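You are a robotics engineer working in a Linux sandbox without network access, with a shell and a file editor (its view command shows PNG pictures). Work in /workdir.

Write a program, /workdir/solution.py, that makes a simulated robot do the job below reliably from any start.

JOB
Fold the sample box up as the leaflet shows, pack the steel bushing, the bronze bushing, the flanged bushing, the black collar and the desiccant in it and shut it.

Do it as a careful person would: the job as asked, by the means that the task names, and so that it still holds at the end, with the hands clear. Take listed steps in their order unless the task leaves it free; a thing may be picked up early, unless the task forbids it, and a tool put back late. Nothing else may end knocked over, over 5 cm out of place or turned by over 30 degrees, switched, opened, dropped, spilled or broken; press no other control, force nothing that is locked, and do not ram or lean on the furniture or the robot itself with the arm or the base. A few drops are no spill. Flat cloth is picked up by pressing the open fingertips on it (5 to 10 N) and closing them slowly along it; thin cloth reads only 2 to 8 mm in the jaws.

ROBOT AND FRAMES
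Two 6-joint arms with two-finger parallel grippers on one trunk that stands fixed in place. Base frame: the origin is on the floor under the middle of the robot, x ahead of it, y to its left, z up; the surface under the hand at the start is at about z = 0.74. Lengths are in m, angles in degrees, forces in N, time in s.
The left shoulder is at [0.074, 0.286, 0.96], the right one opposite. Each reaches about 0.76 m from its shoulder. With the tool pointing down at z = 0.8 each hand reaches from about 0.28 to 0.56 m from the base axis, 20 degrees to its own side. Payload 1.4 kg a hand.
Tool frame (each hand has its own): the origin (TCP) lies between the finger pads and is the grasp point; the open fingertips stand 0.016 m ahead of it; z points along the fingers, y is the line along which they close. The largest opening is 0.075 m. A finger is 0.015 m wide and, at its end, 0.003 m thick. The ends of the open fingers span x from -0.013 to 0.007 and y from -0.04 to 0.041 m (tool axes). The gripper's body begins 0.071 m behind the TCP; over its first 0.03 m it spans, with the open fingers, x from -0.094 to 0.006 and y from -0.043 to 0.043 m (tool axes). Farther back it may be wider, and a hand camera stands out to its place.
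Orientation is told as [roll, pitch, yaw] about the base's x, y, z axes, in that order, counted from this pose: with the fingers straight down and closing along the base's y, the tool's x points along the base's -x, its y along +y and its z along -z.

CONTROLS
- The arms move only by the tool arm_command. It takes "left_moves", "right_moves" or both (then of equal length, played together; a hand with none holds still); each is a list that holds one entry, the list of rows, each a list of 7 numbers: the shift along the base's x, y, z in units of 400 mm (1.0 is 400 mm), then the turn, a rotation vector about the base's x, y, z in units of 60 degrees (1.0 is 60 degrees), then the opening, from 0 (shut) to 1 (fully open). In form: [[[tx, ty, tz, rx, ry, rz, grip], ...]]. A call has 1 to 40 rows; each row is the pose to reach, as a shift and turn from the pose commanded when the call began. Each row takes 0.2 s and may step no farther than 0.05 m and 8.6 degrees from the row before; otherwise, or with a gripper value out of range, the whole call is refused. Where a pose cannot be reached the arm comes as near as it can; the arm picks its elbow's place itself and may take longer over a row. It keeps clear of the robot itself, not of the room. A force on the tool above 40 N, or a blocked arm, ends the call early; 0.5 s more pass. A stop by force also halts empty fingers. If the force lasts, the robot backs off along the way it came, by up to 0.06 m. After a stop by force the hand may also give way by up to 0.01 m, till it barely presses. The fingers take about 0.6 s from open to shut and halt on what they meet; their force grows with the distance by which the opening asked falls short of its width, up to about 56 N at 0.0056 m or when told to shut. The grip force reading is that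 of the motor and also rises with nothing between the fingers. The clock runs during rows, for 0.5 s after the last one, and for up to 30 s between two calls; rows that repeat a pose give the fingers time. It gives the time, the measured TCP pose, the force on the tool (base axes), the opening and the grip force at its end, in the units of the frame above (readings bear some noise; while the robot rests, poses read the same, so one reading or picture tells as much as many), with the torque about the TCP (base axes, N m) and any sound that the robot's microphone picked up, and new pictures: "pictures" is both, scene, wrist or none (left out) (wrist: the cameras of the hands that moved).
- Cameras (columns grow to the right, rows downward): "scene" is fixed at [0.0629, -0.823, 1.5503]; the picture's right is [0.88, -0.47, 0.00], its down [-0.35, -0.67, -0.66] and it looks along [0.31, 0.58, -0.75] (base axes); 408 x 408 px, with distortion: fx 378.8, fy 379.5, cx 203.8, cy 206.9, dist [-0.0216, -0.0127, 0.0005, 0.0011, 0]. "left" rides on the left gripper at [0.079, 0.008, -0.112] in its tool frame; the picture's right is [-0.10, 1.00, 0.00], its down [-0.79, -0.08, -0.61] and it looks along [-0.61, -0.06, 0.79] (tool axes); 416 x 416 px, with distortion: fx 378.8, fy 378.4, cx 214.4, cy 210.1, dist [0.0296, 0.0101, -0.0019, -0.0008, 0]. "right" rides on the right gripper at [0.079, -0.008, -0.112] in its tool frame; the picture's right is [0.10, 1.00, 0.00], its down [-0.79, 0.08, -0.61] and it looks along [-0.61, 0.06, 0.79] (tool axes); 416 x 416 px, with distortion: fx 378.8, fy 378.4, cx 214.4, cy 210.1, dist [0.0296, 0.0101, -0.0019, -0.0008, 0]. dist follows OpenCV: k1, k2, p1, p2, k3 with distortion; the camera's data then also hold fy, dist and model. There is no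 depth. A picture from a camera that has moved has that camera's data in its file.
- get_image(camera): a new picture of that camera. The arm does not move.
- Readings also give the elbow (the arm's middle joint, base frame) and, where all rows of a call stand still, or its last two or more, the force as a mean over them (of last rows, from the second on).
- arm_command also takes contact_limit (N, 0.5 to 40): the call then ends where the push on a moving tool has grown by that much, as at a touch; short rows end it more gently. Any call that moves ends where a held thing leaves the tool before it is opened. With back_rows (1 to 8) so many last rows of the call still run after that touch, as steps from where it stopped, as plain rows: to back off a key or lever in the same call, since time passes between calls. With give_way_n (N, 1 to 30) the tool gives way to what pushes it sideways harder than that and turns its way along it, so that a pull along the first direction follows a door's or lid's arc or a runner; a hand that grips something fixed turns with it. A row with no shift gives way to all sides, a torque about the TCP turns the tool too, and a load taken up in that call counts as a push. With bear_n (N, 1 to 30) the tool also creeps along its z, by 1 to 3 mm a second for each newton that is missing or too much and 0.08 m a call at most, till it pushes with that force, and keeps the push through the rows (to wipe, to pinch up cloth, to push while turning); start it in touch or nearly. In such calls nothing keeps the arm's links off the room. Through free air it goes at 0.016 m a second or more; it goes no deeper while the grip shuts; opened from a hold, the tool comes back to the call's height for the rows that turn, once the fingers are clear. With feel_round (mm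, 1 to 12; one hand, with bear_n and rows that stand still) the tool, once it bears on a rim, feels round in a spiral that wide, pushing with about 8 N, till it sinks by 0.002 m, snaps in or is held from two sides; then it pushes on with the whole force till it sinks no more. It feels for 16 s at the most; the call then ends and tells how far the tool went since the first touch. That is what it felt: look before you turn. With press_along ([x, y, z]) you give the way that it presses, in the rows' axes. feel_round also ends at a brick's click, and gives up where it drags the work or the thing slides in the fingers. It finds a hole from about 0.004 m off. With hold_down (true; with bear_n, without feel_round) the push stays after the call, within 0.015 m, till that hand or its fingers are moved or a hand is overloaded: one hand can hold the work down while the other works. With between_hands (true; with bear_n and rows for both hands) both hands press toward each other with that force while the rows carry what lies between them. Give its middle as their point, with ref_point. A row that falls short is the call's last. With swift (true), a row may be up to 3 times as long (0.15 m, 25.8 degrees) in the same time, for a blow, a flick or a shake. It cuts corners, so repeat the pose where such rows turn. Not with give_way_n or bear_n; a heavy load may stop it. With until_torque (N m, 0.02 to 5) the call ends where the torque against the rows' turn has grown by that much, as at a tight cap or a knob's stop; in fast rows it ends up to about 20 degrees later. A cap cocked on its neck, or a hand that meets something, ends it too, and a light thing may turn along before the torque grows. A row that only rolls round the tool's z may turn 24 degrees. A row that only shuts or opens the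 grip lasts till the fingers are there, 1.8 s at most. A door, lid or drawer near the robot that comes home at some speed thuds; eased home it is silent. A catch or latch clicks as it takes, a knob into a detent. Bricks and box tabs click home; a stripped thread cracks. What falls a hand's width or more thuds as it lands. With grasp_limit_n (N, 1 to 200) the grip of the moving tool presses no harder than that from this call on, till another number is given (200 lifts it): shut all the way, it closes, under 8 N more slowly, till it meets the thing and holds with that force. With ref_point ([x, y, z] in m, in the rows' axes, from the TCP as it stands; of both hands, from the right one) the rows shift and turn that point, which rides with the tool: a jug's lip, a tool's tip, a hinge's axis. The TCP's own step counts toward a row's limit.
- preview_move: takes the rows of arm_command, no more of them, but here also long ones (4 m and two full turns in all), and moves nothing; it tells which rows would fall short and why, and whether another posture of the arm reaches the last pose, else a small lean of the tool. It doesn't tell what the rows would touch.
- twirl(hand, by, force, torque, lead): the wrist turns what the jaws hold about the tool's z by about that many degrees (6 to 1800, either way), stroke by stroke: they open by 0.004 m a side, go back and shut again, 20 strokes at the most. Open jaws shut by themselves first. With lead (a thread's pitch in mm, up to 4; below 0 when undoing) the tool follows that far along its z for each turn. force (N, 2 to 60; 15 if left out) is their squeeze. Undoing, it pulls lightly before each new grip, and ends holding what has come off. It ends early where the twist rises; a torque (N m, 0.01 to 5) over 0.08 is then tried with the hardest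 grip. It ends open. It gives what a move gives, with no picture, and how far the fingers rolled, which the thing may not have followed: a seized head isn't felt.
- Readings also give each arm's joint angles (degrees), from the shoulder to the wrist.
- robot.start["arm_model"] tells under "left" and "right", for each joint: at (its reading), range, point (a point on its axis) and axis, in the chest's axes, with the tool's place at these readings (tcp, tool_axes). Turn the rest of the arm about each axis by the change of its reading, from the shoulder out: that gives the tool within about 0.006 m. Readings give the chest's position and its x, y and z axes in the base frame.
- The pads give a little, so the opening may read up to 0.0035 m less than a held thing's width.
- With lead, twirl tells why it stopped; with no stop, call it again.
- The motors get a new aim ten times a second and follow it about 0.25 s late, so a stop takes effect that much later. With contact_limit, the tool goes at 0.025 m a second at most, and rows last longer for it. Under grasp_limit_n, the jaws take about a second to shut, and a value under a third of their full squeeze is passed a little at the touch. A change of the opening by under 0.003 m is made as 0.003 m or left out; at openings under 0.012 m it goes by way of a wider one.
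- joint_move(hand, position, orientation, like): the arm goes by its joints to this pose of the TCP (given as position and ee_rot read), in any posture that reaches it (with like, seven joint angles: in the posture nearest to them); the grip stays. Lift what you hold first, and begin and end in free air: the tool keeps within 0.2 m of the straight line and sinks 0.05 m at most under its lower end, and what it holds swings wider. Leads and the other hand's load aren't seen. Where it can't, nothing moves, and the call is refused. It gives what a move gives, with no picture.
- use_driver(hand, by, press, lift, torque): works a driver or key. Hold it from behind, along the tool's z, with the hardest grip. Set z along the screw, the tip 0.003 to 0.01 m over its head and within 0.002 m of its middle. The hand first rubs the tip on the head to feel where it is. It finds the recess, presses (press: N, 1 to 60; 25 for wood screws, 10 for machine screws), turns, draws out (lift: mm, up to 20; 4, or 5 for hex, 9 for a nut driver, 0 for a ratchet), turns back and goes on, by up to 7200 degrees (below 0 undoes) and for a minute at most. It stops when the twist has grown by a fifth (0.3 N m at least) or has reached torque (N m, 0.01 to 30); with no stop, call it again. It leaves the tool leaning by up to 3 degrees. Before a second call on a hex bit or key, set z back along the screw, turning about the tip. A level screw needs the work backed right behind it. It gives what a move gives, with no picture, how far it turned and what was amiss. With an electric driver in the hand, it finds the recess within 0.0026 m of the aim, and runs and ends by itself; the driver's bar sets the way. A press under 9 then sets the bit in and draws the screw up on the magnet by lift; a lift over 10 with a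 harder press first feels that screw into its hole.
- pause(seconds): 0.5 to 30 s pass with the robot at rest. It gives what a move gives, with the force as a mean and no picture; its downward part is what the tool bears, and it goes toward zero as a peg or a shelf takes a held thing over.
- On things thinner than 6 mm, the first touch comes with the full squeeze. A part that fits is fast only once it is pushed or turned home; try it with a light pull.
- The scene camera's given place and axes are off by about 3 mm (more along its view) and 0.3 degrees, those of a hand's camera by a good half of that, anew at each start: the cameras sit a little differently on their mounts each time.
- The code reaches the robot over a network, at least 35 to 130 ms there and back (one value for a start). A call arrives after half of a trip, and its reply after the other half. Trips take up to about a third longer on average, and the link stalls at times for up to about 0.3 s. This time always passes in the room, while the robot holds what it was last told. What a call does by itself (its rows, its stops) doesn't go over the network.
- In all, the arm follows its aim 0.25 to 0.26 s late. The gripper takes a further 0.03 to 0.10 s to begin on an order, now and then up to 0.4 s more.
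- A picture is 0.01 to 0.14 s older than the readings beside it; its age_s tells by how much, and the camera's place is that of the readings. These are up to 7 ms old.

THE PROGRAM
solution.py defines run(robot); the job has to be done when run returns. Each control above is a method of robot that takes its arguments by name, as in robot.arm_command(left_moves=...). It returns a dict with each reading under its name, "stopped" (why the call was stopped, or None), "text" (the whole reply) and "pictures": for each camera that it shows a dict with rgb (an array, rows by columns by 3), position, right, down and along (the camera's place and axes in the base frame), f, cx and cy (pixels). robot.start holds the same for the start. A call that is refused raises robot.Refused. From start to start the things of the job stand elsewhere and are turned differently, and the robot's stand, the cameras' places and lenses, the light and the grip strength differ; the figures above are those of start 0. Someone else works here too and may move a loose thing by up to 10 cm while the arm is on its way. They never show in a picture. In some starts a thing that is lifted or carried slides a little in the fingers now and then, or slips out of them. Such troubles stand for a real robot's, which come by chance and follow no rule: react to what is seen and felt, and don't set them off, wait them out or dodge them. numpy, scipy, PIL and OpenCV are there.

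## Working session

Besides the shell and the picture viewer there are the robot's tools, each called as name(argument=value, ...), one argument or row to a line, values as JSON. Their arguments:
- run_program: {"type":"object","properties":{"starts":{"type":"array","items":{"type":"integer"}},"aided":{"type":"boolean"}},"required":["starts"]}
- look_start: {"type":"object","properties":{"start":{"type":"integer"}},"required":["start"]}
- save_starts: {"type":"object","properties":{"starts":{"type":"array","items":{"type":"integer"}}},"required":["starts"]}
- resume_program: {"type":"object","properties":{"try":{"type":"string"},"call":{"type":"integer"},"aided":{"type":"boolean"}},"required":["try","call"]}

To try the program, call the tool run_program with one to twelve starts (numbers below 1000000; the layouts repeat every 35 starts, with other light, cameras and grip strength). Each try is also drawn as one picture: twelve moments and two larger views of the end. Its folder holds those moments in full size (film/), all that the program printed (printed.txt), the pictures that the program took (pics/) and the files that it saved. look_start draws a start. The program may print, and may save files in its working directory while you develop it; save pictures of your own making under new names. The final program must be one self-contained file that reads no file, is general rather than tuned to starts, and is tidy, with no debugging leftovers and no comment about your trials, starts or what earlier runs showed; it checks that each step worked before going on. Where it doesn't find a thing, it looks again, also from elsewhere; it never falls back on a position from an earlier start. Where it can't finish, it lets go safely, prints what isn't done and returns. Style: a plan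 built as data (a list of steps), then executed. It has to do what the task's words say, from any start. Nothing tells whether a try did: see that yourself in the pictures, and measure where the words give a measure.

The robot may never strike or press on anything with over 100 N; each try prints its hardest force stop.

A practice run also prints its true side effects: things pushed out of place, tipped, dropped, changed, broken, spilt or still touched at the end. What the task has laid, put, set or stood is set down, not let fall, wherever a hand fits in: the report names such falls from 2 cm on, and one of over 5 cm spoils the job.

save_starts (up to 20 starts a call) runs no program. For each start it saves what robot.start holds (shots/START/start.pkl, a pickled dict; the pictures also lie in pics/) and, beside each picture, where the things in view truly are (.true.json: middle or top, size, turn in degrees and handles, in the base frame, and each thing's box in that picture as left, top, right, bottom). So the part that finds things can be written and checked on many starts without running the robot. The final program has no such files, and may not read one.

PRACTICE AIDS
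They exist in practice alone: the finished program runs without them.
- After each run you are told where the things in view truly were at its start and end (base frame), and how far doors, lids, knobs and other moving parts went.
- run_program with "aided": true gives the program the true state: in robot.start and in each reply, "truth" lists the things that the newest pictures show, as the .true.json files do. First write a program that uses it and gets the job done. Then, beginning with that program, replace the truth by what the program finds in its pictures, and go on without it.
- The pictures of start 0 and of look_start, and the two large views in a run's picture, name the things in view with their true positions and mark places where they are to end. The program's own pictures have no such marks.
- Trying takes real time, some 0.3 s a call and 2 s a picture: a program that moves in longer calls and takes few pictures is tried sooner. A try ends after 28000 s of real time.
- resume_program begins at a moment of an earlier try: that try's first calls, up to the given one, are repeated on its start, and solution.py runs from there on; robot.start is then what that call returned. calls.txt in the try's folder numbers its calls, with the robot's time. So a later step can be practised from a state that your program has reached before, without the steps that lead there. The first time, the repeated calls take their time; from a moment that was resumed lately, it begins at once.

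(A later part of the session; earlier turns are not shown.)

View /workdir/m1.png

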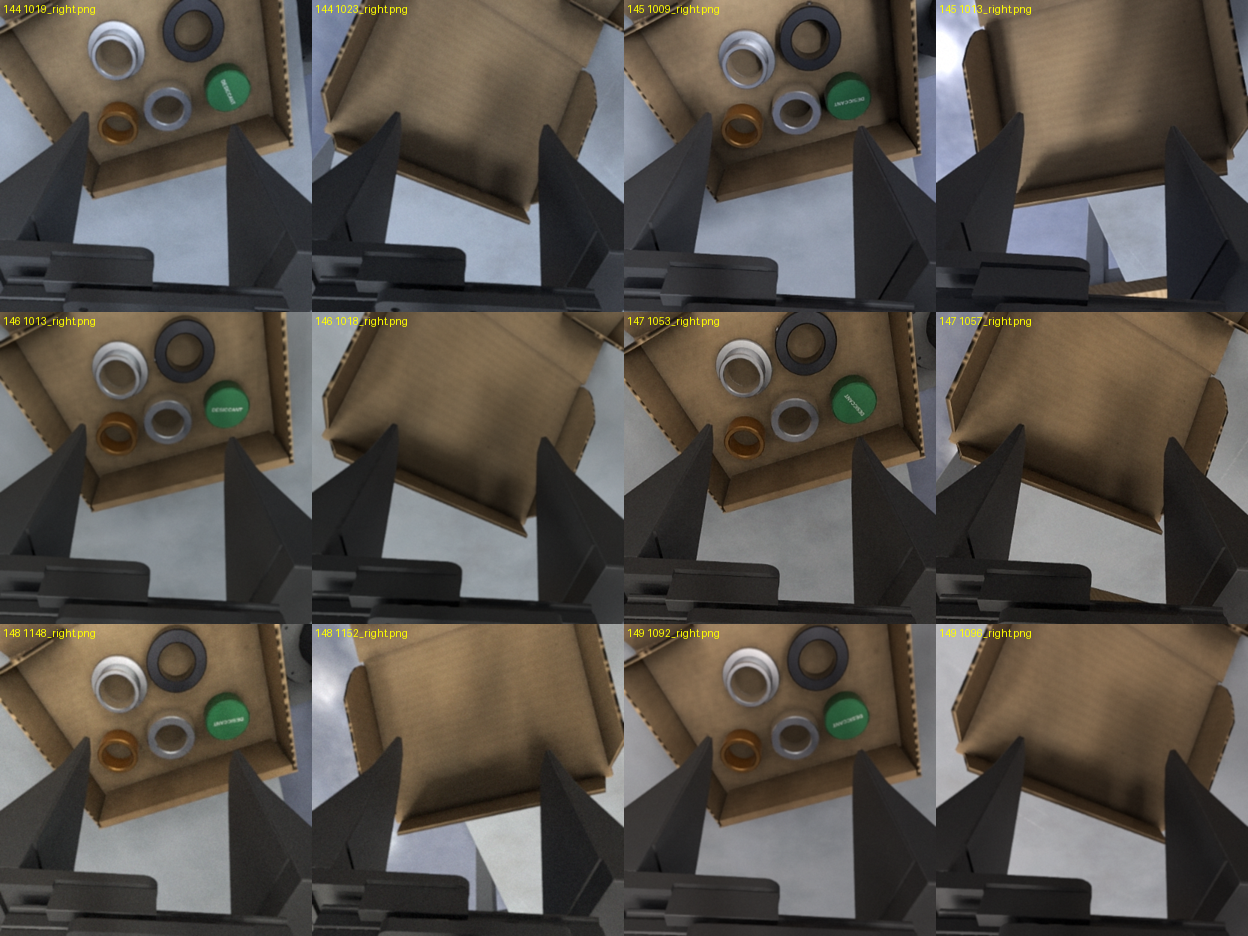

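View /workdir/m2.png

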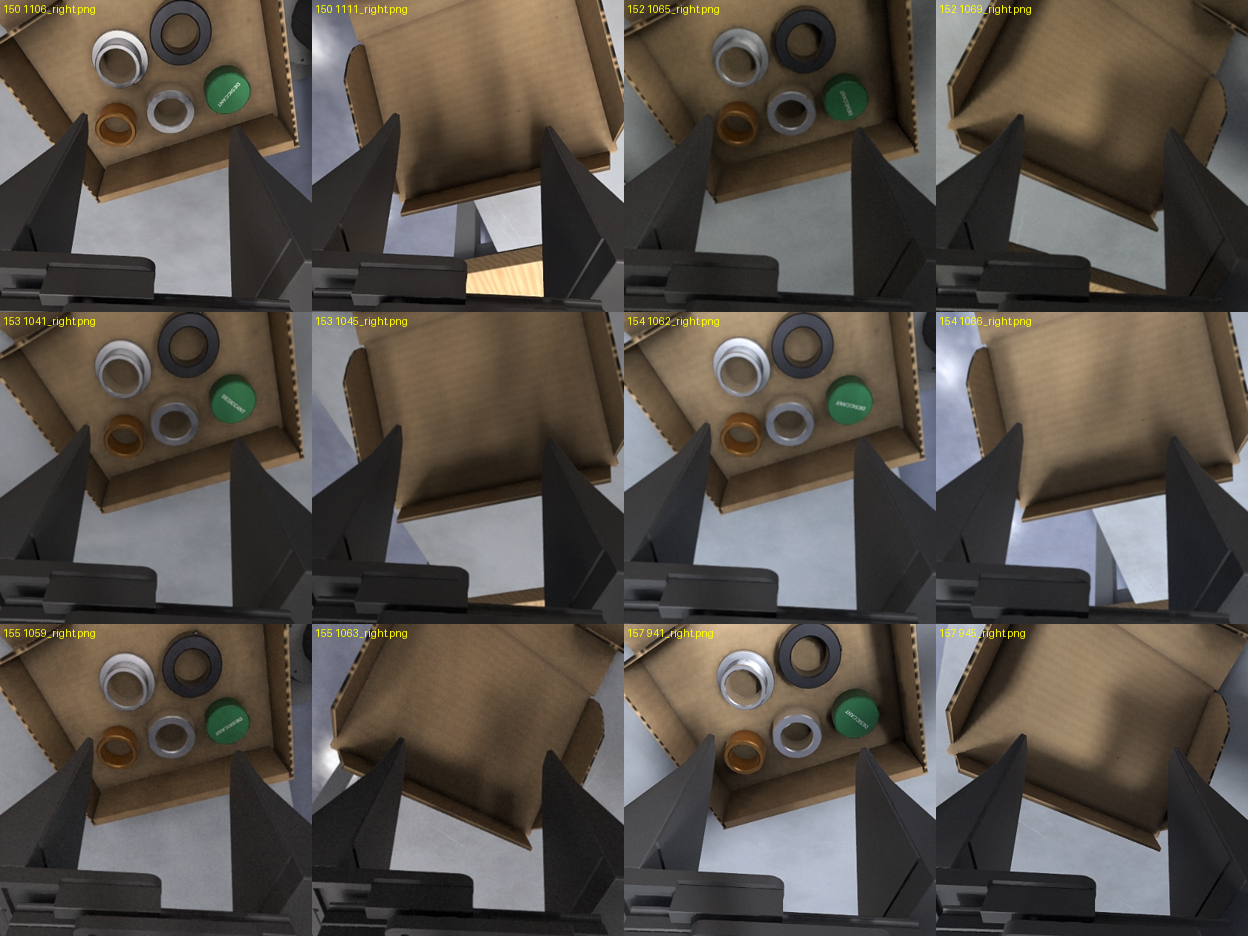

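View /workdir/runs/132_start152/film.png

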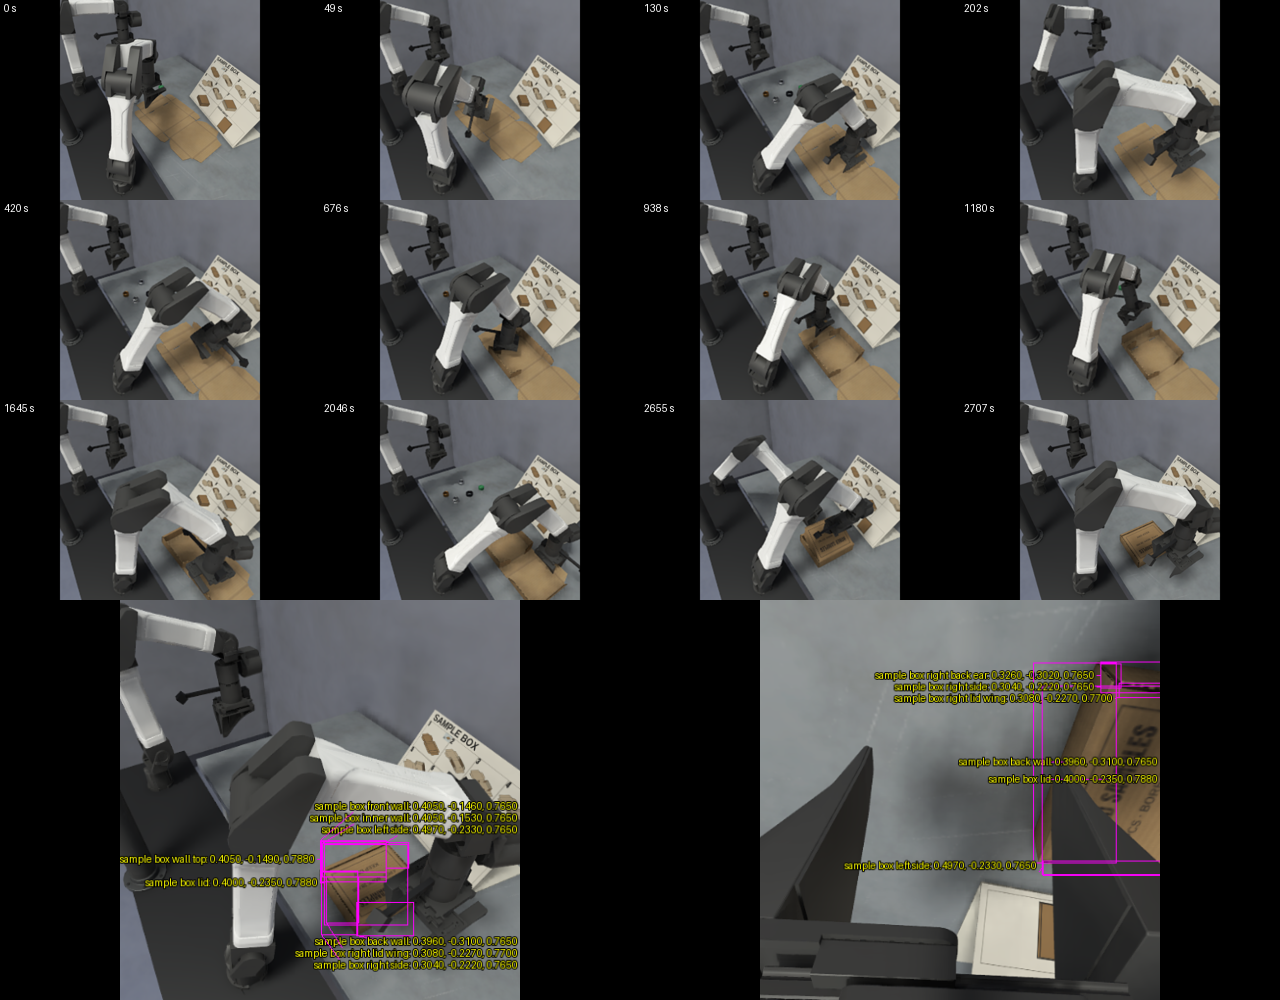

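run_program(
  starts=[158,159,160,161,162,163,164,165,166,167,168,169],
)

```text
start 158: the program ran to its end; ended at 2938 s after 1104 calls; force stops 1, the hardest at 40 N; side effects: none; picture: runs/133_start158/film.png
truly, at the start (base frame, m): sample box middle [0.44, -0.05, 0.741], turned 172.0 degrees; steel bushing middle [0.452, 0.182, 0.75], turned -140.0 degrees; sample box inside top [0.439, -0.052, 0.743], turned 172.0 degrees; bronze bushing middle [0.378, 0.263, 0.75], turned -98.0 degrees; flanged bushing middle [0.555, 0.176, 0.75], turned 108.0 degrees; black collar middle [0.534, 0.37, 0.748], turned 83.0 degrees; desiccant middle [0.618, 0.286, 0.75], turned -32.0 degrees; sample box right side middle [0.321, -0.034, 0.741], turned to 0.0 degrees (shut 90.0, open 0.0); sample box right back ear middle [0.306, -0.137, 0.741], turned to 0.0 degrees (shut 90.0, open 0.0); sample box right front ear middle [0.336, 0.073, 0.741], turned to -0.0 degrees (shut 90.0, open 0.0); sample box back wall middle [0.425, -0.154, 0.741], turned to -0.0 degrees (shut 90.0, open 0.0); sample box right lid wing middle [0.302, -0.241, 0.741], turned to 0.0 degrees (shut 90.0, open 0.0); sample box inner wall middle [0.461, 0.107, 0.741], turned to 0.0 degrees (shut 90.0, open 0.0); sample box front wall middle [0.454, 0.054, 0.741], turned to -0.0 degrees (shut 90.0, open 0.0); sample box wall top middle [0.458, 0.081, 0.741], turned to -0.0 degrees (shut 90.0, open 0.0); sample box lid middle [0.411, -0.253, 0.741], turned to 0.0 degrees (shut 90.0, open 0.0)
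truly, at the end (base frame, m): sample box middle [0.398, -0.231, 0.741], turned 179.0 degrees; steel bushing middle [0.397, -0.206, 0.753], turned 146.0 degrees; bronze bushing middle [0.45, -0.208, 0.753], turned 177.0 degrees; flanged bushing middle [0.42, -0.262, 0.753], turned -75.0 degrees; black collar middle [0.364, -0.261, 0.751], turned -1.0 degrees; desiccant middle [0.345, -0.203, 0.753], turned -122.0 degrees; sample box right back ear middle [0.326, -0.308, 0.765], turned to 89.5 degrees (shut 90.0, open 0.0); sample box back wall middle [0.396, -0.313, 0.765], turned to 89.3 degrees (shut 90.0, open 0.0); sample box right lid wing middle [0.305, -0.233, 0.767], turned to 87.8 degrees (shut 90.0, open 0.0); sample box lid middle [0.398, -0.237, 0.785], turned to 93.2 degrees (shut 90.0, open 0.0); sample box right side middle [0.301, -0.229, 0.765], turned to 89.8 degrees (shut 90.0, open 0.0); sample box left back ear middle [0.467, -0.311, 0.765], turned to 89.5 degrees (shut 90.0, open 0.0); sample box left lid wing middle [0.491, -0.236, 0.767], turned to 87.8 degrees (shut 90.0, open 0.0); sample box left side middle [0.495, -0.233, 0.765], turned to 89.8 degrees (shut 90.0, open 0.0); sample box wall top middle [0.399, -0.152, 0.788], turned to 94.6 degrees (shut 90.0, open 0.0); sample box inner wall middle [0.399, -0.156, 0.765], turned to 84.5 degrees (shut 90.0, open 0.0)
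truly, parts that move: sample box right side turns from 90 (shut) to 0 (open) degrees: 0 at the start, 0 to 141.5 on the way, 89.8 at the end; sample box right back ear turns from 90 (shut) to 0 (open) degrees: 0 at the start, -14.6 to 139.7 on the way, 89.5 at the end; sample box right front ear turns from 90 (shut) to 0 (open) degrees: -0 at the start, -14.7 to 139.4 on the way, 89.6 at the end; sample box back wall turns from 90 (shut) to 0 (open) degrees: -0 at the start, -0.8 to 89.3 on the way, 89.3 at the end; sample box right lid wing turns from 90 (shut) to 0 (open) degrees: 0 at the start, 0 to 151.5 on the way, 87.8 at the end; sample box inner wall turns from 90 (shut) to 0 (open) degrees: 0 at the start, -1 to 109.7 on the way, 84.5 at the end; sample box front wall turns from 90 (shut) to 0 (open) degrees: -0 at the start, -0.4 to 90.4 on the way, 89.4 at the end; sample box wall top turns from 90 (shut) to 0 (open) degrees: -0 at the start, -0.1 to 97.8 on the way, 94.6 at the end

start 159: the program ran to its end; ended at 2567 s after 970 calls; force stops 0; side effects: none; picture: runs/133_start159/film.png
truly, at the start (base frame, m): sample box middle [0.468, -0.227, 0.741], turned 177.0 degrees; steel bushing middle [0.631, -0.086, 0.75], turned -84.0 degrees; sample box inside top [0.468, -0.229, 0.743], turned 177.0 degrees; bronze bushing middle [0.466, 0.159, 0.75], turned 41.0 degrees; flanged bushing middle [0.53, -0.014, 0.75], turned -91.0 degrees; black collar middle [0.419, 0.027, 0.748], turned -126.0 degrees; desiccant middle [0.701, 0.061, 0.75], turned -10.0 degrees; sample box right side middle [0.348, -0.221, 0.741], turned to 0.0 degrees (shut 90.0, open 0.0); sample box right front ear middle [0.354, -0.114, 0.741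], turned to -0.0 degrees (shut 90.0, open 0.0); sample box right back ear middle [0.343, -0.326, 0.741], turned to 0.0 degrees (shut 90.0, open 0.0); sample box front wall middle [0.473, -0.122, 0.741], turned to -0.0 degrees (shut 90.0, open 0.0); sample box back wall middle [0.463, -0.332, 0.741], turned to -0.0 degrees (shut 90.0, open 0.0); sample box wall top middle [0.475, -0.095, 0.741], turned to -0.0 degrees (shut 90.0, open 0.0); sample box inner wall middle [0.476, -0.069, 0.741], turned to 0.0 degrees (shut 90.0, open 0.0); sample box left side middle [0.588, -0.233, 0.741], turned to 0.0 degrees (shut 90.0, open 0.0); sample box right lid wing middle [0.347, -0.43, 0.741], turned to 0.0 degrees (shut 90.0, open 0.0)
truly, at the end (base frame, m): sample box middle [0.399, -0.233, 0.741], turned 179.0 degrees; desiccant middle [0.345, -0.206, 0.753], turned -78.0 degrees; sample box right back ear middle [0.327, -0.31, 0.765], turned to 89.5 degrees (shut 90.0, open 0.0); sample box back wall middle [0.397, -0.315, 0.765], turned to 88.9 degrees (shut 90.0, open 0.0); sample box right lid wing middle [0.306, -0.235, 0.767], turned to 87.8 degrees (shut 90.0, open 0.0); sample box lid middle [0.399, -0.239, 0.785], turned to 93.6 degrees (shut 90.0, open 0.0); sample box right side middle [0.302, -0.231, 0.765], turned to 89.8 degrees (shut 90.0, open 0.0); sample box left back ear middle [0.467, -0.313, 0.765], turned to 89.5 degrees (shut 90.0, open 0.0); sample box left lid wing middle [0.491, -0.239, 0.767], turned to 87.8 degrees (shut 90.0, open 0.0); sample box wall top middle [0.4, -0.155, 0.788], turned to 94.9 degrees (shut 90.0, open 0.0); sample box left side middle [0.495, -0.235, 0.765], turned to 89.8 degrees (shut 90.0, open 0.0); sample box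 lid flap middle [0.4, -0.162, 0.763], turned to 86.3 degrees (shut 90.0, open 0.0); sample box inner wall middle [0.4, -0.158, 0.765], turned to 84.3 degrees (shut 90.0, open 0.0); sample box front wall middle [0.4, -0.151, 0.765], turned to 89.4 degrees (shut 90.0, open 0.0)
truly, parts that move: sample box right side turns from 90 (shut) to 0 (open) degrees: 0 at the start, 0 to 143.1 on the way, 89.8 at the end; sample box right front ear turns from 90 (shut) to 0 (open) degrees: -0 at the start, -19.9 to 138.7 on the way, 89.6 at the end; sample box right back ear turns from 90 (shut) to 0 (open) degrees: 0 at the start, -19.9 to 139 on the way, 89.5 at the end; sample box front wall turns from 90 (shut) to 0 (open) degrees: -0 at the start, -0.2 to 90.6 on the way, 89.4 at the end; sample box back wall turns from 90 (shut) to 0 (open) degrees: -0 at the start, -0.8 to 90.4 on the way, 88.9 at the end; sample box wall top turns from 90 (shut) to 0 (open) degrees: -0 at the start, -0.1 to 110.7 on the way, 94.9 at the end; sample box inner wall turns from 90 (shut) to 0 (open) degrees: 0 at the start, -0.6 to 109.7 on the way, 84.3 at the end; sample box left side turns from 90 (shut) to 0 (open) degrees: 0 at the start, 0 to 146.9 on the way, 89.8 at the end

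start 160: the program ran to its end; ended at 2862 s after 1079 calls; force stops 0; side effects: none; picture: runs/133_start160/film.png
truly, at the start (base frame, m): sample box middle [0.46, -0.153, 0.741], turned -176.0 degrees; steel bushing middle [0.611, 0.099, 0.75], turned 146.0 degrees; sample box inside top [0.46, -0.155, 0.743], turned -176.0 degrees; bronze bushing middle [0.511, 0.14, 0.75], turned 70.0 degrees; flanged bushing middle [0.377, 0.09, 0.75], turned -8.0 degrees; black collar middle [0.595, 0.229, 0.748], turned -148.0 degrees; desiccant middle [0.718, 0.209, 0.75], turned 60.0 degrees; sample box right front ear middle [0.333, -0.054, 0.741], turned to -0.0 degrees (shut 90.0, open 0.0); sample box right side middle [0.34, -0.161, 0.741], turned to 0.0 degrees (shut 90.0, open 0.0); sample box front wall middle [0.453, -0.048, 0.741], turned to -0.0 degrees (shut 90.0, open 0.0); sample box wall top middle [0.451, -0.021, 0.741], turned to -0.0 degrees (shut 90.0, open 0.0); sample box inner wall middle [0.449, 0.005, 0.741], turned to 0.0 degrees (shut 90.0, open 0.0); sample box right back ear middle [0.348, -0.266, 0.741], turned to 0.0 degrees (shut 90.0, open 0.0); sample box back wall middle [0.468, -0.258, 0.741], turned to -0.0 degrees (shut 90.0, open 0.0); sample box right lid wing middle [0.365, -0.368, 0.741], turned to 0.0 degrees (shut 90.0, open 0.0); sample box left front ear middle [0.573, -0.037, 0.741], turned to -0.0 degrees (shut 90.0, open 0.0)
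truly, at the end (base frame, m): sample box middle [0.385, -0.221, 0.741], turned 179.0 degrees; desiccant middle [0.333, -0.192, 0.753], turned -21.0 degrees; sample box right back ear middle [0.314, -0.298, 0.765], turned to 89.5 degrees (shut 90.0, open 0.0); sample box back wall middle [0.384, -0.303, 0.765], turned to 88.9 degrees (shut 90.0, open 0.0); sample box lid middle [0.385, -0.227, 0.785], turned to 93.6 degrees (shut 90.0, open 0.0); sample box right lid wing middle [0.292, -0.223, 0.767], turned to 87.7 degrees (shut 90.0, open 0.0); sample box left back ear middle [0.454, -0.3, 0.765], turned to 89.5 degrees (shut 90.0, open 0.0); sample box right side middle [0.288, -0.219, 0.765], turned to 89.5 degrees (shut 90.0, open 0.0); sample box left side middle [0.482, -0.222, 0.765], turned to 89.5 degrees (shut 90.0, open 0.0); sample box wall top middle [0.386, -0.142, 0.789], turned to 89.7 degrees (shut 90.0, open 0.0); sample box inner wall middle [0.386, -0.146, 0.765], turned to 89.4 degrees (shut 90.0, open 0.0); sample box front wall middle [0.386, -0.139, 0.765], turned to 89.4 degrees (shut 90.0, open 0.0)
truly, parts that move: sample box right front ear turns from 90 (shut) to 0 (open) degrees: -0 at the start, -23.8 to 139.4 on the way, 89.6 at the end; sample box right side turns from 90 (shut) to 0 (open) degrees: 0 at the start, 0 to 144.6 on the way, 89.5 at the end; sample box front wall turns from 90 (shut) to 0 (open) degrees: -0 at the start, -0.8 to 90.6 on the way, 89.4 at the end; sample box wall top turns from 90 (shut) to 0 (open) degrees: -0 at the start, -0.1 to 91.3 on the way, 89.7 at the end; sample box inner wall turns from 90 (shut) to 0 (open) degrees: 0 at the start, -1.1 to 122.6 on the way, 89.4 at the end; sample box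 right back ear turns from 90 (shut) to 0 (open) degrees: 0 at the start, -23.8 to 138.5 on the way, 89.5 at the end; sample box back wall turns from 90 (shut) to 0 (open) degrees: -0 at the start, -0.6 to 90.5 on the way, 88.9 at the end; sample box right lid wing turns from 90 (shut) to 0 (open) degrees: 0 at the start, 0 to 144.9 on the way, 87.7 at the end

start 161: the program ran to its end; ended at 3022 s after 1139 calls; force stops 1, the hardest at 40 N; side effects: none; picture: runs/133_start161/film.png
truly, at the start (base frame, m): sample box middle [0.487, -0.2, 0.741], turned -147.0 degrees; steel bushing middle [0.583, 0.24, 0.75], turned 11.0 degrees; sample box inside top [0.488, -0.201, 0.743], turned -147.0 degrees; bronze bushing middle [0.426, 0.132, 0.75], turned 131.0 degrees; flanged bushing middle [0.671, 0.137, 0.75], turned 107.0 degrees; black collar middle [0.513, 0.091, 0.748], turned -44.0 degrees; desiccant middle [0.652, 0.06, 0.75], turned -52.0 degrees; sample box right front ear middle [0.328, -0.174, 0.741], turned to -0.0 degrees (shut 90.0, open 0.0); sample box front wall middle [0.43, -0.111, 0.741], turned to -0.0 degrees (shut 90.0, open 0.0); sample box wall top middle [0.415, -0.088, 0.741], turned to -0.0 degrees (shut 90.0, open 0.0); sample box right side middle [0.386, -0.265, 0.741], turned to 0.0 degrees (shut 90.0, open 0.0); sample box inner wall middle [0.401, -0.066, 0.741], turned to 0.0 degrees (shut 90.0, open 0.0); sample box right back ear middle [0.442, -0.352, 0.741], turned to 0.0 degrees (shut 90.0, open 0.0); sample box left front ear middle [0.53, -0.044, 0.741], turned to -0.0 degrees (shut 90.0, open 0.0); sample box back wall middle [0.544, -0.288, 0.741], turned to -0.0 degrees (shut 90.0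, open 0.0); sample box left side middle [0.588, -0.135, 0.741], turned to 0.0 degrees (shut 90.0, open 0.0)
truly, at the end (base frame, m): sample box middle [0.398, -0.233, 0.741], turned 179.0 degrees; steel bushing middle [0.403, -0.205, 0.753], turned -161.0 degrees; bronze bushing middle [0.451, -0.209, 0.753], turned 111.0 degrees; flanged bushing middle [0.42, -0.265, 0.753], turned 18.0 degrees; desiccant middle [0.346, -0.204, 0.753], turned -116.0 degrees; sample box right back ear middle [0.326, -0.31, 0.765], turned to 89.5 degrees (shut 90.0, open 0.0); sample box back wall middle [0.396, -0.316, 0.765], turned to 88.1 degrees (shut 90.0, open 0.0); sample box right lid wing middle [0.305, -0.236, 0.767], turned to 87.8 degrees (shut 90.0, open 0.0); sample box lid middle [0.398, -0.24, 0.785], turned to 94.3 degrees (shut 90.0, open 0.0); sample box right side middle [0.301, -0.231, 0.765], turned to 89.8 degrees (shut 90.0, open 0.0); sample box left back ear middle [0.466, -0.313, 0.765], turned to 89.5 degrees (shut 90.0, open 0.0); sample box left lid wing middle [0.49, -0.24, 0.767], turned to 87.8 degrees (shut 90.0, open 0.0); sample box wall top middle [0.4, -0.155, 0.788], turned to 94.8 degrees (shut 90.0, open 0.0); sample box left side middle [0.494, -0.236, 0.765], turned to 89.8 degrees (shut 90.0, open 0.0); sample box front wall middle [0.4, -0.152, 0.765], turned to 89.4 degrees (shut 90.0, open 0.0)
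truly, parts that move: sample box right front ear turns from 90 (shut) to 0 (open) degrees: -0 at the start, -23.1 to 139.3 on the way, 89.6 at the end; sample box front wall turns from 90 (shut) to 0 (open) degrees: -0 at the start, -0.3 to 90.6 on the way, 89.4 at the end; sample box wall top turns from 90 (shut) to 0 (open) degrees: -0 at the start, -0 to 103.3 on the way, 94.8 at the end; sample box right side turns from 90 (shut) to 0 (open) degrees: 0 at the start, 0 to 144.3 on the way, 89.8 at the end; sample box inner wall turns from 90 (shut) to 0 (open) degrees: 0 at the start, -0.9 to 109.8 on the way, 84.3 at the end; sample box right back ear turns from 90 (shut) to 0 (open) degrees: 0 at the start, -23.1 to 139.2 on the way, 89.5 at the end; sample box left front ear turns from 90 (shut) to 0 (open) degrees: -0 at the start, -24.4 to 138.7 on the way, 89.6 at the end; sample box back wall turns from 90 (shut) to 0 (open) degrees: -0 at the start, -0.4 to 88.1 on the way, 88.1 at the end

start 162: the program ran to its end; ended at 2791 s after 1054 calls; force stops 0; side effects: none; picture: runs/133_start162/film.png
truly, at the start (base frame, m): sample box middle [0.459, -0.203, 0.741], turned 166.0 degrees; steel bushing middle [0.481, 0.165, 0.75], turned 91.0 degrees; sample box inside top [0.459, -0.205, 0.743], turned 166.0 degrees; bronze bushing middle [0.364, 0.097, 0.75], turned 167.0 degrees; flanged bushing middle [0.573, 0.157, 0.75], turned -53.0 degrees; black collar middle [0.452, 0.012, 0.748], turned -61.0 degrees; desiccant middle [0.584, 0.072, 0.75], turned 62.0 degrees; sample box right side middle [0.342, -0.174, 0.741], turned to 0.0 degrees (shut 90.0, open 0.0); sample box right front ear middle [0.368, -0.07,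 0.741], turned to -0.0 degrees (shut 90.0, open 0.0); sample box right back ear middle [0.318, -0.276, 0.741], turned to 0.0 degrees (shut 90.0, open 0.0); sample box inner wall middle [0.497, -0.049, 0.741], turned to 0.0 degrees (shut 90.0, open 0.0); sample box front wall middle [0.484, -0.101, 0.741], turned to -0.0 degrees (shut 90.0, open 0.0); sample box wall top middle [0.49, -0.075, 0.741], turned to -0.0 degrees (shut 90.0, open 0.0); sample box back wall middle [0.434, -0.305, 0.741], turned to -0.0 degrees (shut 90.0, open 0.0); sample box right lid wing middle [0.303, -0.379, 0.741], turned to 0.0 degrees (shut 90.0, open 0.0); sample box lid middle [0.41, -0.402, 0.741], turned to -0.0 degrees (shut 90.0, open 0.0)
truly, at the end (base frame, m): sample box middle [0.411, -0.23, 0.741], turned 177.0 degrees; flanged bushing middle [0.434, -0.258, 0.753], turned -144.0 degrees; desiccant middle [0.359, -0.202, 0.753], turned -6.0 degrees; sample box right back ear middle [0.338, -0.305, 0.765], turned to 89.5 degrees (shut 90.0, open 0.0); sample box back wall middle [0.408, -0.312, 0.765], turned to 89.2 degrees (shut 90.0, open 0.0); sample box right lid wing middle [0.318, -0.229, 0.767], turned to 87.7 degrees (shut 90.0, open 0.0); sample box right side middle [0.315, -0.226, 0.765], turned to 89.5 degrees (shut 90.0, open 0.0); sample box lid middle [0.411, -0.236, 0.785], turned to 93.3 degrees (shut 90.0, open 0.0); sample box left back ear middle [0.478, -0.312, 0.765], turned to 89.5 degrees (shut 90.0, open 0.0); sample box left lid wing middle [0.504, -0.238, 0.767], turned to 87.7 degrees (shut 90.0, open 0.0); sample box wall top middle [0.415, -0.152, 0.789], turned to 89.4 degrees (shut 90.0, open 0.0); sample box left side middle [0.508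, -0.234, 0.765], turned to 89.5 degrees (shut 90.0, open 0.0); sample box lid flap middle [0.414, -0.159, 0.763], turned to 86.8 degrees (shut 90.0, open 0.0); sample box front wall middle [0.415, -0.148, 0.765], turned to 89.4 degrees (shut 90.0, open 0.0)
truly, parts that move: sample box right side turns from 90 (shut) to 0 (open) degrees: 0 at the start, 0 to 142.5 on the way, 89.5 at the end; sample box right front ear turns from 90 (shut) to 0 (open) degrees: -0 at the start, -18.3 to 139.8 on the way, 89.6 at the end; sample box right back ear turns from 90 (shut) to 0 (open) degrees: 0 at the start, -18.3 to 139.2 on the way, 89.5 at the end; sample box inner wall turns from 90 (shut) to 0 (open) degrees: 0 at the start, -0.5 to 121.7 on the way, 89.8 at the end; sample box front wall turns from 90 (shut) to 0 (open) degrees: -0 at the start, -0.3 to 90.6 on the way, 89.4 at the end; sample box wall top turns from 90 (shut) to 0 (open) degrees: -0 at the start, -0 to 91 on the way, 89.4 at the end; sample box back wall turns from 90 (shut) to 0 (open) degrees: -0 at the start, -0.5 to 90.5 on the way, 89.2 at the end; sample box right lid wing turns from 90 (shut) to 0 (open) degrees: 0 at the start, 0 to 146.7 on the way, 87.7 at the end

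start 163: the program ran to its end; ended at 2601 s after 959 calls; force stops 0; side effects: none; picture: runs/133_start163/film.png
truly, at the start (base frame, m): sample box middle [0.421, -0.213, 0.741], turned -176.0 degrees; steel bushing middle [0.528, 0.021, 0.75], turned -137.0 degrees; sample box inside top [0.421, -0.215, 0.743], turned -176.0 degrees; bronze bushing middle [0.587, 0.095, 0.75], turned -80.0 degrees; flanged bushing middle [0.492, 0.191, 0.75], turned -173.0 degrees; black collar middle [0.334, 0.13, 0.748], turned 145.0 degrees; desiccant middle [0.367, 0.018, 0.75], turned 110.0 degrees; sample box right side middle [0.301, -0.221, 0.741], turned to 0.0 degrees (shut 90.0, open 0.0); sample box right front ear middle [0.294, -0.114, 0.741], turned to -0.0 degrees (shut 90.0, open 0.0); sample box right back ear middle [0.308, -0.326, 0.741], turned to 0.0 degrees (shut 90.0, open 0.0); sample box front wall middle [0.414, -0.108, 0.741], turned to -0.0 degrees (shut 90.0, open 0.0); sample box wall top middle [0.412, -0.081, 0.741], turned to -0.0 degrees (shut 90.0, open 0.0); sample box back wall middle [0.428, -0.318, 0.741], turned to -0.0 degrees (shut 90.0, open 0.0); sample box inner wall middle [0.411, -0.055, 0.741], turned to 0.0 degrees (shut 90.0, open 0.0); sample box left side middle [0.541, -0.205, 0.741], turned to 0.0 degrees (shut 90.0, open 0.0); sample box right lid wing middle [0.325, -0.428, 0.741], turned to 0.0 degrees (shut 90.0, open 0.0)
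truly, at the end (base frame, m): flanged bushing middle [0.413, -0.258, 0.753], turned -164.0 degrees; desiccant middle [0.342, -0.197, 0.753], turned 61.0 degrees; sample box right back ear middle [0.322, -0.302, 0.765], turned to 89.7 degrees (shut 90.0, open 0.0); sample box back wall middle [0.391, -0.308, 0.765], turned to 90.1 degrees (shut 90.0, open 0.0); sample box right lid wing middle [0.302, -0.225, 0.767], turned to 87.8 degrees (shut 90.0, open 0.0); sample box lid middle [0.395, -0.232, 0.785], turned to 92.4 degrees (shut 90.0, open 0.0); sample box right side middle [0.299, -0.222, 0.765], turned to 89.8 degrees (shut 90.0, open 0.0); sample box left side middle [0.492, -0.231, 0.765], turned to 89.8 degrees (shut 90.0, open 0.0); sample box wall top middle [0.399, -0.148, 0.788], turned to 94.8 degrees (shut 90.0, open 0.0); sample box inner wall middle [0.399, -0.152, 0.765], turned to 84.3 degrees (shut 90.0, open 0.0); sample box front wall middle [0.399, -0.145, 0.765], turned to 89.4 degrees (shut 90.0, open 0.0)
truly, parts that move: sample box right side turns from 90 (shut) to 0 (open) degrees: 0 at the start, 0 to 141 on the way, 89.8 at the end; sample box right front ear turns from 90 (shut) to 0 (open) degrees: -0 at the start, -13.7 to 139 on the way, 89.6 at the end; sample box right back ear turns from 90 (shut) to 0 (open) degrees: 0 at the start, -13.7 to 139.3 on the way, 89.7 at the end; sample box front wall turns from 90 (shut) to 0 (open) degrees: -0 at the start, -0.3 to 91.1 on the way, 89.4 at the end; sample box wall top turns from 90 (shut) to 0 (open) degrees: -0 at the start, -0.1 to 104.2 on the way, 94.8 at the end; sample box back wall turns from 90 (shut) to 0 (open) degrees: -0 at the start, -0.7 to 90.5 on the way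, 90.1 at the end; sample box inner wall turns from 90 (shut) to 0 (open) degrees: 0 at the start, -0.8 to 108.4 on the way, 84.3 at the end; sample box left side turns from 90 (shut) to 0 (open) degrees: 0 at the start, 0 to 144 on the way, 89.8 at the end

start 164: the program ran to its end; ended at 2735 s after 1034 calls; force stops 1, the hardest at 40 N; side effects: none; picture: runs/133_start164/film.png
truly, at the start (base frame, m): sample box middle [0.437, -0.227, 0.741], turned 150.0 degrees; steel bushing middle [0.334, 0.055, 0.75], turned 20.0 degrees; sample box inside top [0.437, -0.229, 0.743], turned 150.0 degrees; bronze bushing middle [0.424, 0.124, 0.75], turned -102.0 degrees; flanged bushing middle [0.434, 0.053, 0.75], turned -96.0 degrees; black collar middle [0.525, 0.004, 0.748], turned 130.0 degrees; desiccant middle [0.617, 0.064, 0.75], turned -141.0 degrees; sample box right side middle [0.333, -0.168, 0.741], turned to 0.0 degrees (shut 90.0, open 0.0); sample box right back ear middle [0.281, -0.259, 0.741], turned to 0.0 degrees (shut 90.0, open 0.0); sample box right front ear middle [0.387, -0.075, 0.741], turned to -0.0 degrees (shut 90.0, open 0.0); sample box back wall middle [0.385, -0.319, 0.741], turned to -0.0 degrees (shut 90.0, open 0.0); sample box front wall middle [0.49, -0.136, 0.741], turned to -0.0 degrees (shut 90.0, open 0.0); sample box wall top middle [0.503, -0.113, 0.741], turned to -0.0 degrees (shut 90.0, open 0.0); sample box inner wall middle [0.516, -0.09, 0.741], turned to 0.0 degrees (shut 90.0, open 0.0); sample box right lid wing middle [0.239, -0.354, 0.741], turned to 0.0 degrees (shut 90.0, open 0.0); sample box left side middle [0.542, -0.287, 0.741], turned to 0.0 degrees (shut 90.0, open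 0.0)
truly, at the end (base frame, m): sample box middle [0.397, -0.233, 0.741], turned 179.0 degrees; black collar middle [0.35, -0.261, 0.751], turned 96.0 degrees; desiccant middle [0.343, -0.207, 0.753], turned 152.0 degrees; sample box right back ear middle [0.325, -0.31, 0.765], turned to 89.5 degrees (shut 90.0, open 0.0); sample box back wall middle [0.395, -0.315, 0.765], turned to 88.6 degrees (shut 90.0, open 0.0); sample box right lid wing middle [0.304, -0.235, 0.767], turned to 87.8 degrees (shut 90.0, open 0.0); sample box lid middle [0.397, -0.239, 0.785], turned to 93.8 degrees (shut 90.0, open 0.0); sample box right side middle [0.3, -0.231, 0.765], turned to 89.6 degrees (shut 90.0, open 0.0); sample box left back ear middle [0.465, -0.313, 0.765], turned to 89.5 degrees (shut 90.0, open 0.0); sample box left lid wing middle [0.49, -0.239, 0.767], turned to 87.8 degrees (shut 90.0, open 0.0); sample box left side middle [0.494, -0.235, 0.765], turned to 89.6 degrees (shut 90.0, open 0.0); sample box wall top middle [0.399, -0.155, 0.788], turned to 92.3 degrees (shut 90.0, open 0.0); sample box lid flap middle [0.399, -0.162, 0.763], turned to 86.1 degrees (shut 90.0, open 0.0); sample box inner wall middle [0.399, -0.158, 0.765], turned to 86.8 degrees (shut 90.0, open 0.0); sample box front wall middle [0.399, -0.151, 0.765], turned to 89.4 degrees (shut 90.0, open 0.0)
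truly, parts that move: sample box right side turns from 90 (shut) to 0 (open) degrees: 0 at the start, 0 to 141.4 on the way, 89.6 at the end; sample box right back ear turns from 90 (shut) to 0 (open) degrees: 0 at the start, -14.3 to 139.8 on the way, 89.5 at the end; sample box right front ear turns from 90 (shut) to 0 (open) degrees: -0 at the start, -14.3 to 140.4 on the way, 89.6 at the end; sample box back wall turns from 90 (shut) to 0 (open) degrees: -0 at the start, -0.9 to 88.7 on the way, 88.6 at the end; sample box front wall turns from 90 (shut) to 0 (open) degrees: -0 at the start, -0.9 to 90.6 on the way, 89.4 at the end; sample box wall top turns from 90 (shut) to 0 (open) degrees: -0 at the start, -0 to 93.7 on the way, 92.3 at the end; sample box inner wall turns from 90 (shut) to 0 (open) degrees: 0 at the start, -0.5 to 122.2 on the way, 86.8 at the end; sample box right lid wing turns from 90 (shut) to 0 (open) degrees: 0 at the start, 0 to 144.4 on the way, 87.8 at the end

start 165: the program ran to its end; ended at 2502 s after 972 calls; force stops 0; side effects: none; picture: runs/133_start165/film.png
truly, at the start (base frame, m): sample box middle [0.498, -0.005, 0.741], turned -158.0 degrees; steel bushing middle [0.541, 0.197, 0.75], turned 109.0 degrees; sample box inside top [0.499, -0.006, 0.743], turned -158.0 degrees; bronze bushing middle [0.413, 0.176, 0.75], turned 132.0 degrees; flanged bushing middle [0.415, 0.259, 0.75], turned -87.0 degrees; black collar middle [0.684, 0.044, 0.748], turned 101.0 degrees; desiccant middle [0.496, 0.269, 0.75], turned 180.0 degrees; sample box right side middle [0.387, -0.049, 0.741], turned to 0.0 degrees (shut 90.0, open 0.0); sample box inner wall middle [0.44, 0.142, 0.741], turned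 to 0.0 degrees (shut 90.0, open 0.0); sample box right front ear middle [0.347, 0.05, 0.741], turned to -0.0 degrees (shut 90.0, open 0.0); sample box wall top middle [0.449, 0.118, 0.741], turned to -0.0 degrees (shut 90.0, open 0.0); sample box right back ear middle [0.426, -0.146, 0.741], turned to 0.0 degrees (shut 90.0, open 0.0); sample box front wall middle [0.459, 0.093, 0.741], turned to -0.0 degrees (shut 90.0, open 0.0); sample box left front ear middle [0.57, 0.139, 0.741], turned to -0.0 degrees (shut 90.0, open 0.0); sample box right lid wing middle [0.473, -0.239, 0.741], turned to 0.0 degrees (shut 90.0, open 0.0); sample box back wall middle [0.537, -0.103, 0.741], turned to -0.0 degrees (shut 90.0, open 0.0)
truly, at the end (base frame, m): sample box middle [0.398, -0.239, 0.741], turned 179.0 degrees; steel bushing middle [0.396, -0.216, 0.753], turned -20.0 degrees; bronze bushing middle [0.449, -0.215, 0.753], turned 60.0 degrees; flanged bushing middle [0.42, -0.272, 0.753], turned 173.0 degrees; desiccant middle [0.343, -0.215, 0.753], turned 92.0 degrees; sample box right back ear middle [0.327, -0.317, 0.765], turned to 89.5 degrees (shut 90.0, open 0.0); sample box back wall middle [0.397, -0.321, 0.765], turned to 89.3 degrees (shut 90.0, open 0.0); sample box right lid wing middle [0.305, -0.241, 0.767], turned to 87.7 degrees (shut 90.0, open 0.0); sample box right side middle [0.301, -0.238, 0.765], turned to 89.5 degrees (shut 90.0, open 0.0); sample box lid middle [0.398, -0.245, 0.785], turned to 93.2 degrees (shut 90.0, open 0.0); sample box wall top middle [0.399, -0.161, 0.789], turned to 89.5 degrees (shut 90.0, open 0.0); sample box left side middle [0.495, -0.241, 0.765], turned to 89.5 degrees (shut 90.0, open 0.0); sample box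 inner wall middle [0.399, -0.164, 0.765], turned to 89.6 degrees (shut 90.0, open 0.0); sample box front wall middle [0.399, -0.157, 0.765], turned to 89.4 degrees (shut 90.0, open 0.0)
truly, parts that move: sample box right side turns from 90 (shut) to 0 (open) degrees: 0 at the start, 0 to 141.1 on the way, 89.5 at the end; sample box inner wall turns from 90 (shut) to 0 (open) degrees: 0 at the start, -0.9 to 123.1 on the way, 89.6 at the end; sample box right front ear turns from 90 (shut) to 0 (open) degrees: -0 at the start, -13.8 to 140.3 on the way, 89.6 at the end; sample box wall top turns from 90 (shut) to 0 (open) degrees: -0 at the start, -0 to 91.2 on the way, 89.5 at the end; sample box right back ear turns from 90 (shut) to 0 (open) degrees: 0 at the start, -13.8 to 139.3 on the way, 89.5 at the end; sample box front wall turns from 90 (shut) to 0 (open) degrees: -0 at the start, -0.7 to 90.7 on the way, 89.4 at the end; sample box left front ear turns from 90 (shut) to 0 (open) degrees: -0 at the start, -11.4 to 139 on the way, 89.6 at the end; sample box right lid wing turns from 90 (shut) to 0 (open) degrees: 0 at the start, 0 to 145 on the way, 87.7 at the end

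start 166: the program ran to its end; ended at 2580 s after 948 calls; force stops 1, the hardest at 40 N; side effects: none; picture: runs/133_start166/film.png
truly, at the start (base frame, m): sample box middle [0.453, -0.253, 0.741], turned 166.0 degrees; steel bushing middle [0.442, -0.012, 0.75], turned 172.0 degrees; sample box inside top [0.453, -0.255, 0.743], turned 166.0 degrees; flanged bushing middle [0.581, 0.028, 0.75], turned -70.0 degrees; black collar middle [0.4, 0.155, 0.748], turned -16.0 degrees; desiccant middle [0.262, 0.206, 0.75], turned -16.0 degrees; sample box right side middle [0.336, -0.224, 0.741], turned to 0.0 degrees (shut 90.0, open 0.0); sample box right front ear middle [0.363, -0.12, 0.741], turned to -0.0 degrees (shut 90.0, open 0.0); sample box right back ear middle [0.311, -0.326, 0.741], turned to 0.0 degrees (shut 90.0, open 0.0); sample box front wall middle [0.478, -0.151, 0.741], turned to -0.0 degrees (shut 90.0, open 0.0); sample box wall top middle [0.485, -0.125, 0.741], turned to -0.0 degrees (shut 90.0, open 0.0); sample box inner wall middle [0.491, -0.1, 0.741], turned to 0.0 degrees (shut 90.0, open 0.0); sample box back wall middle [0.427, -0.356, 0.741], turned to -0.0 degrees (shut 90.0, open 0.0); sample box right lid wing middle [0.296, -0.429, 0.741], turned to 0.0 degrees (shut 90.0, open 0.0); sample box left side middle [0.569, -0.283, 0.741], turned to 0.0 degrees (shut 90.0, open 0.0); sample box left front ear middle [0.595, -0.178, 0.741], turned to -0.0 degrees (shut 90.0, open 0.0)
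truly, at the end (base frame, m): sample box middle [0.409, -0.227, 0.741], turned 180.0 degrees; steel bushing middle [0.412, -0.202, 0.753], turned 135.0 degrees; flanged bushing middle [0.434, -0.26, 0.753], turned -147.0 degrees; desiccant middle [0.357, -0.201, 0.753], turned -79.0 degrees; sample box right back ear middle [0.338, -0.305, 0.765], turned to 89.5 degrees (shut 90.0, open 0.0); sample box back wall middle [0.409, -0.309, 0.765], turned to 88.4 degrees (shut 90.0, open 0.0); sample box right lid wing middle [0.316, -0.231, 0.768], turned to 87.7 degrees (shut 90.0, open 0.0); sample box right side middle [0.312, -0.227, 0.765], turned to 89.4 degrees (shut 90.0, open 0.0); sample box lid middle [0.409, -0.233, 0.786], turned to 93.5 degrees (shut 90.0, open 0.0); sample box wall top middle [0.409, -0.149, 0.789], turned to 88.0 degrees (shut 90.0, open 0.0); sample box inner wall middle [0.409, -0.152, 0.766], turned to 91.1 degrees (shut 90.0, open 0.0); sample box front wall middle [0.409, -0.145, 0.765], turned to 89.4 degrees (shut 90.0, open 0.0)
truly, parts that move: sample box right side turns from 90 (shut) to 0 (open) degrees: 0 at the start, 0 to 143.7 on the way, 89.4 at the end; sample box right front ear turns from 90 (shut) to 0 (open) degrees: -0 at the start, -21.5 to 137.6 on the way, 89.6 at the end; sample box right back ear turns from 90 (shut) to 0 (open) degrees: 0 at the start, -21.5 to 138.2 on the way, 89.5 at the end; sample box front wall turns from 90 (shut) to 0 (open) degrees: -0 at the start, -0.4 to 90.7 on the way, 89.4 at the end; sample box wall top turns from 90 (shut) to 0 (open) degrees: -0 at the start, -0.1 to 89.1 on the way, 88 at the end; sample box inner wall turns from 90 (shut) to 0 (open) degrees: 0 at the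 start, -0.4 to 122.7 on the way, 91.1 at the end; sample box back wall turns from 90 (shut) to 0 (open) degrees: -0 at the start, -0.5 to 90.4 on the way, 88.4 at the end; sample box right lid wing turns from 90 (shut) to 0 (open) degrees: 0 at the start, 0 to 149.8 on the way, 87.7 at the end

start 167: the program ran to its end; ended at 2875 s after 1053 calls; force stops 1, the hardest at 40 N; side effects: black collar was let fall 3 cm into its place; picture: runs/133_start167/film.png
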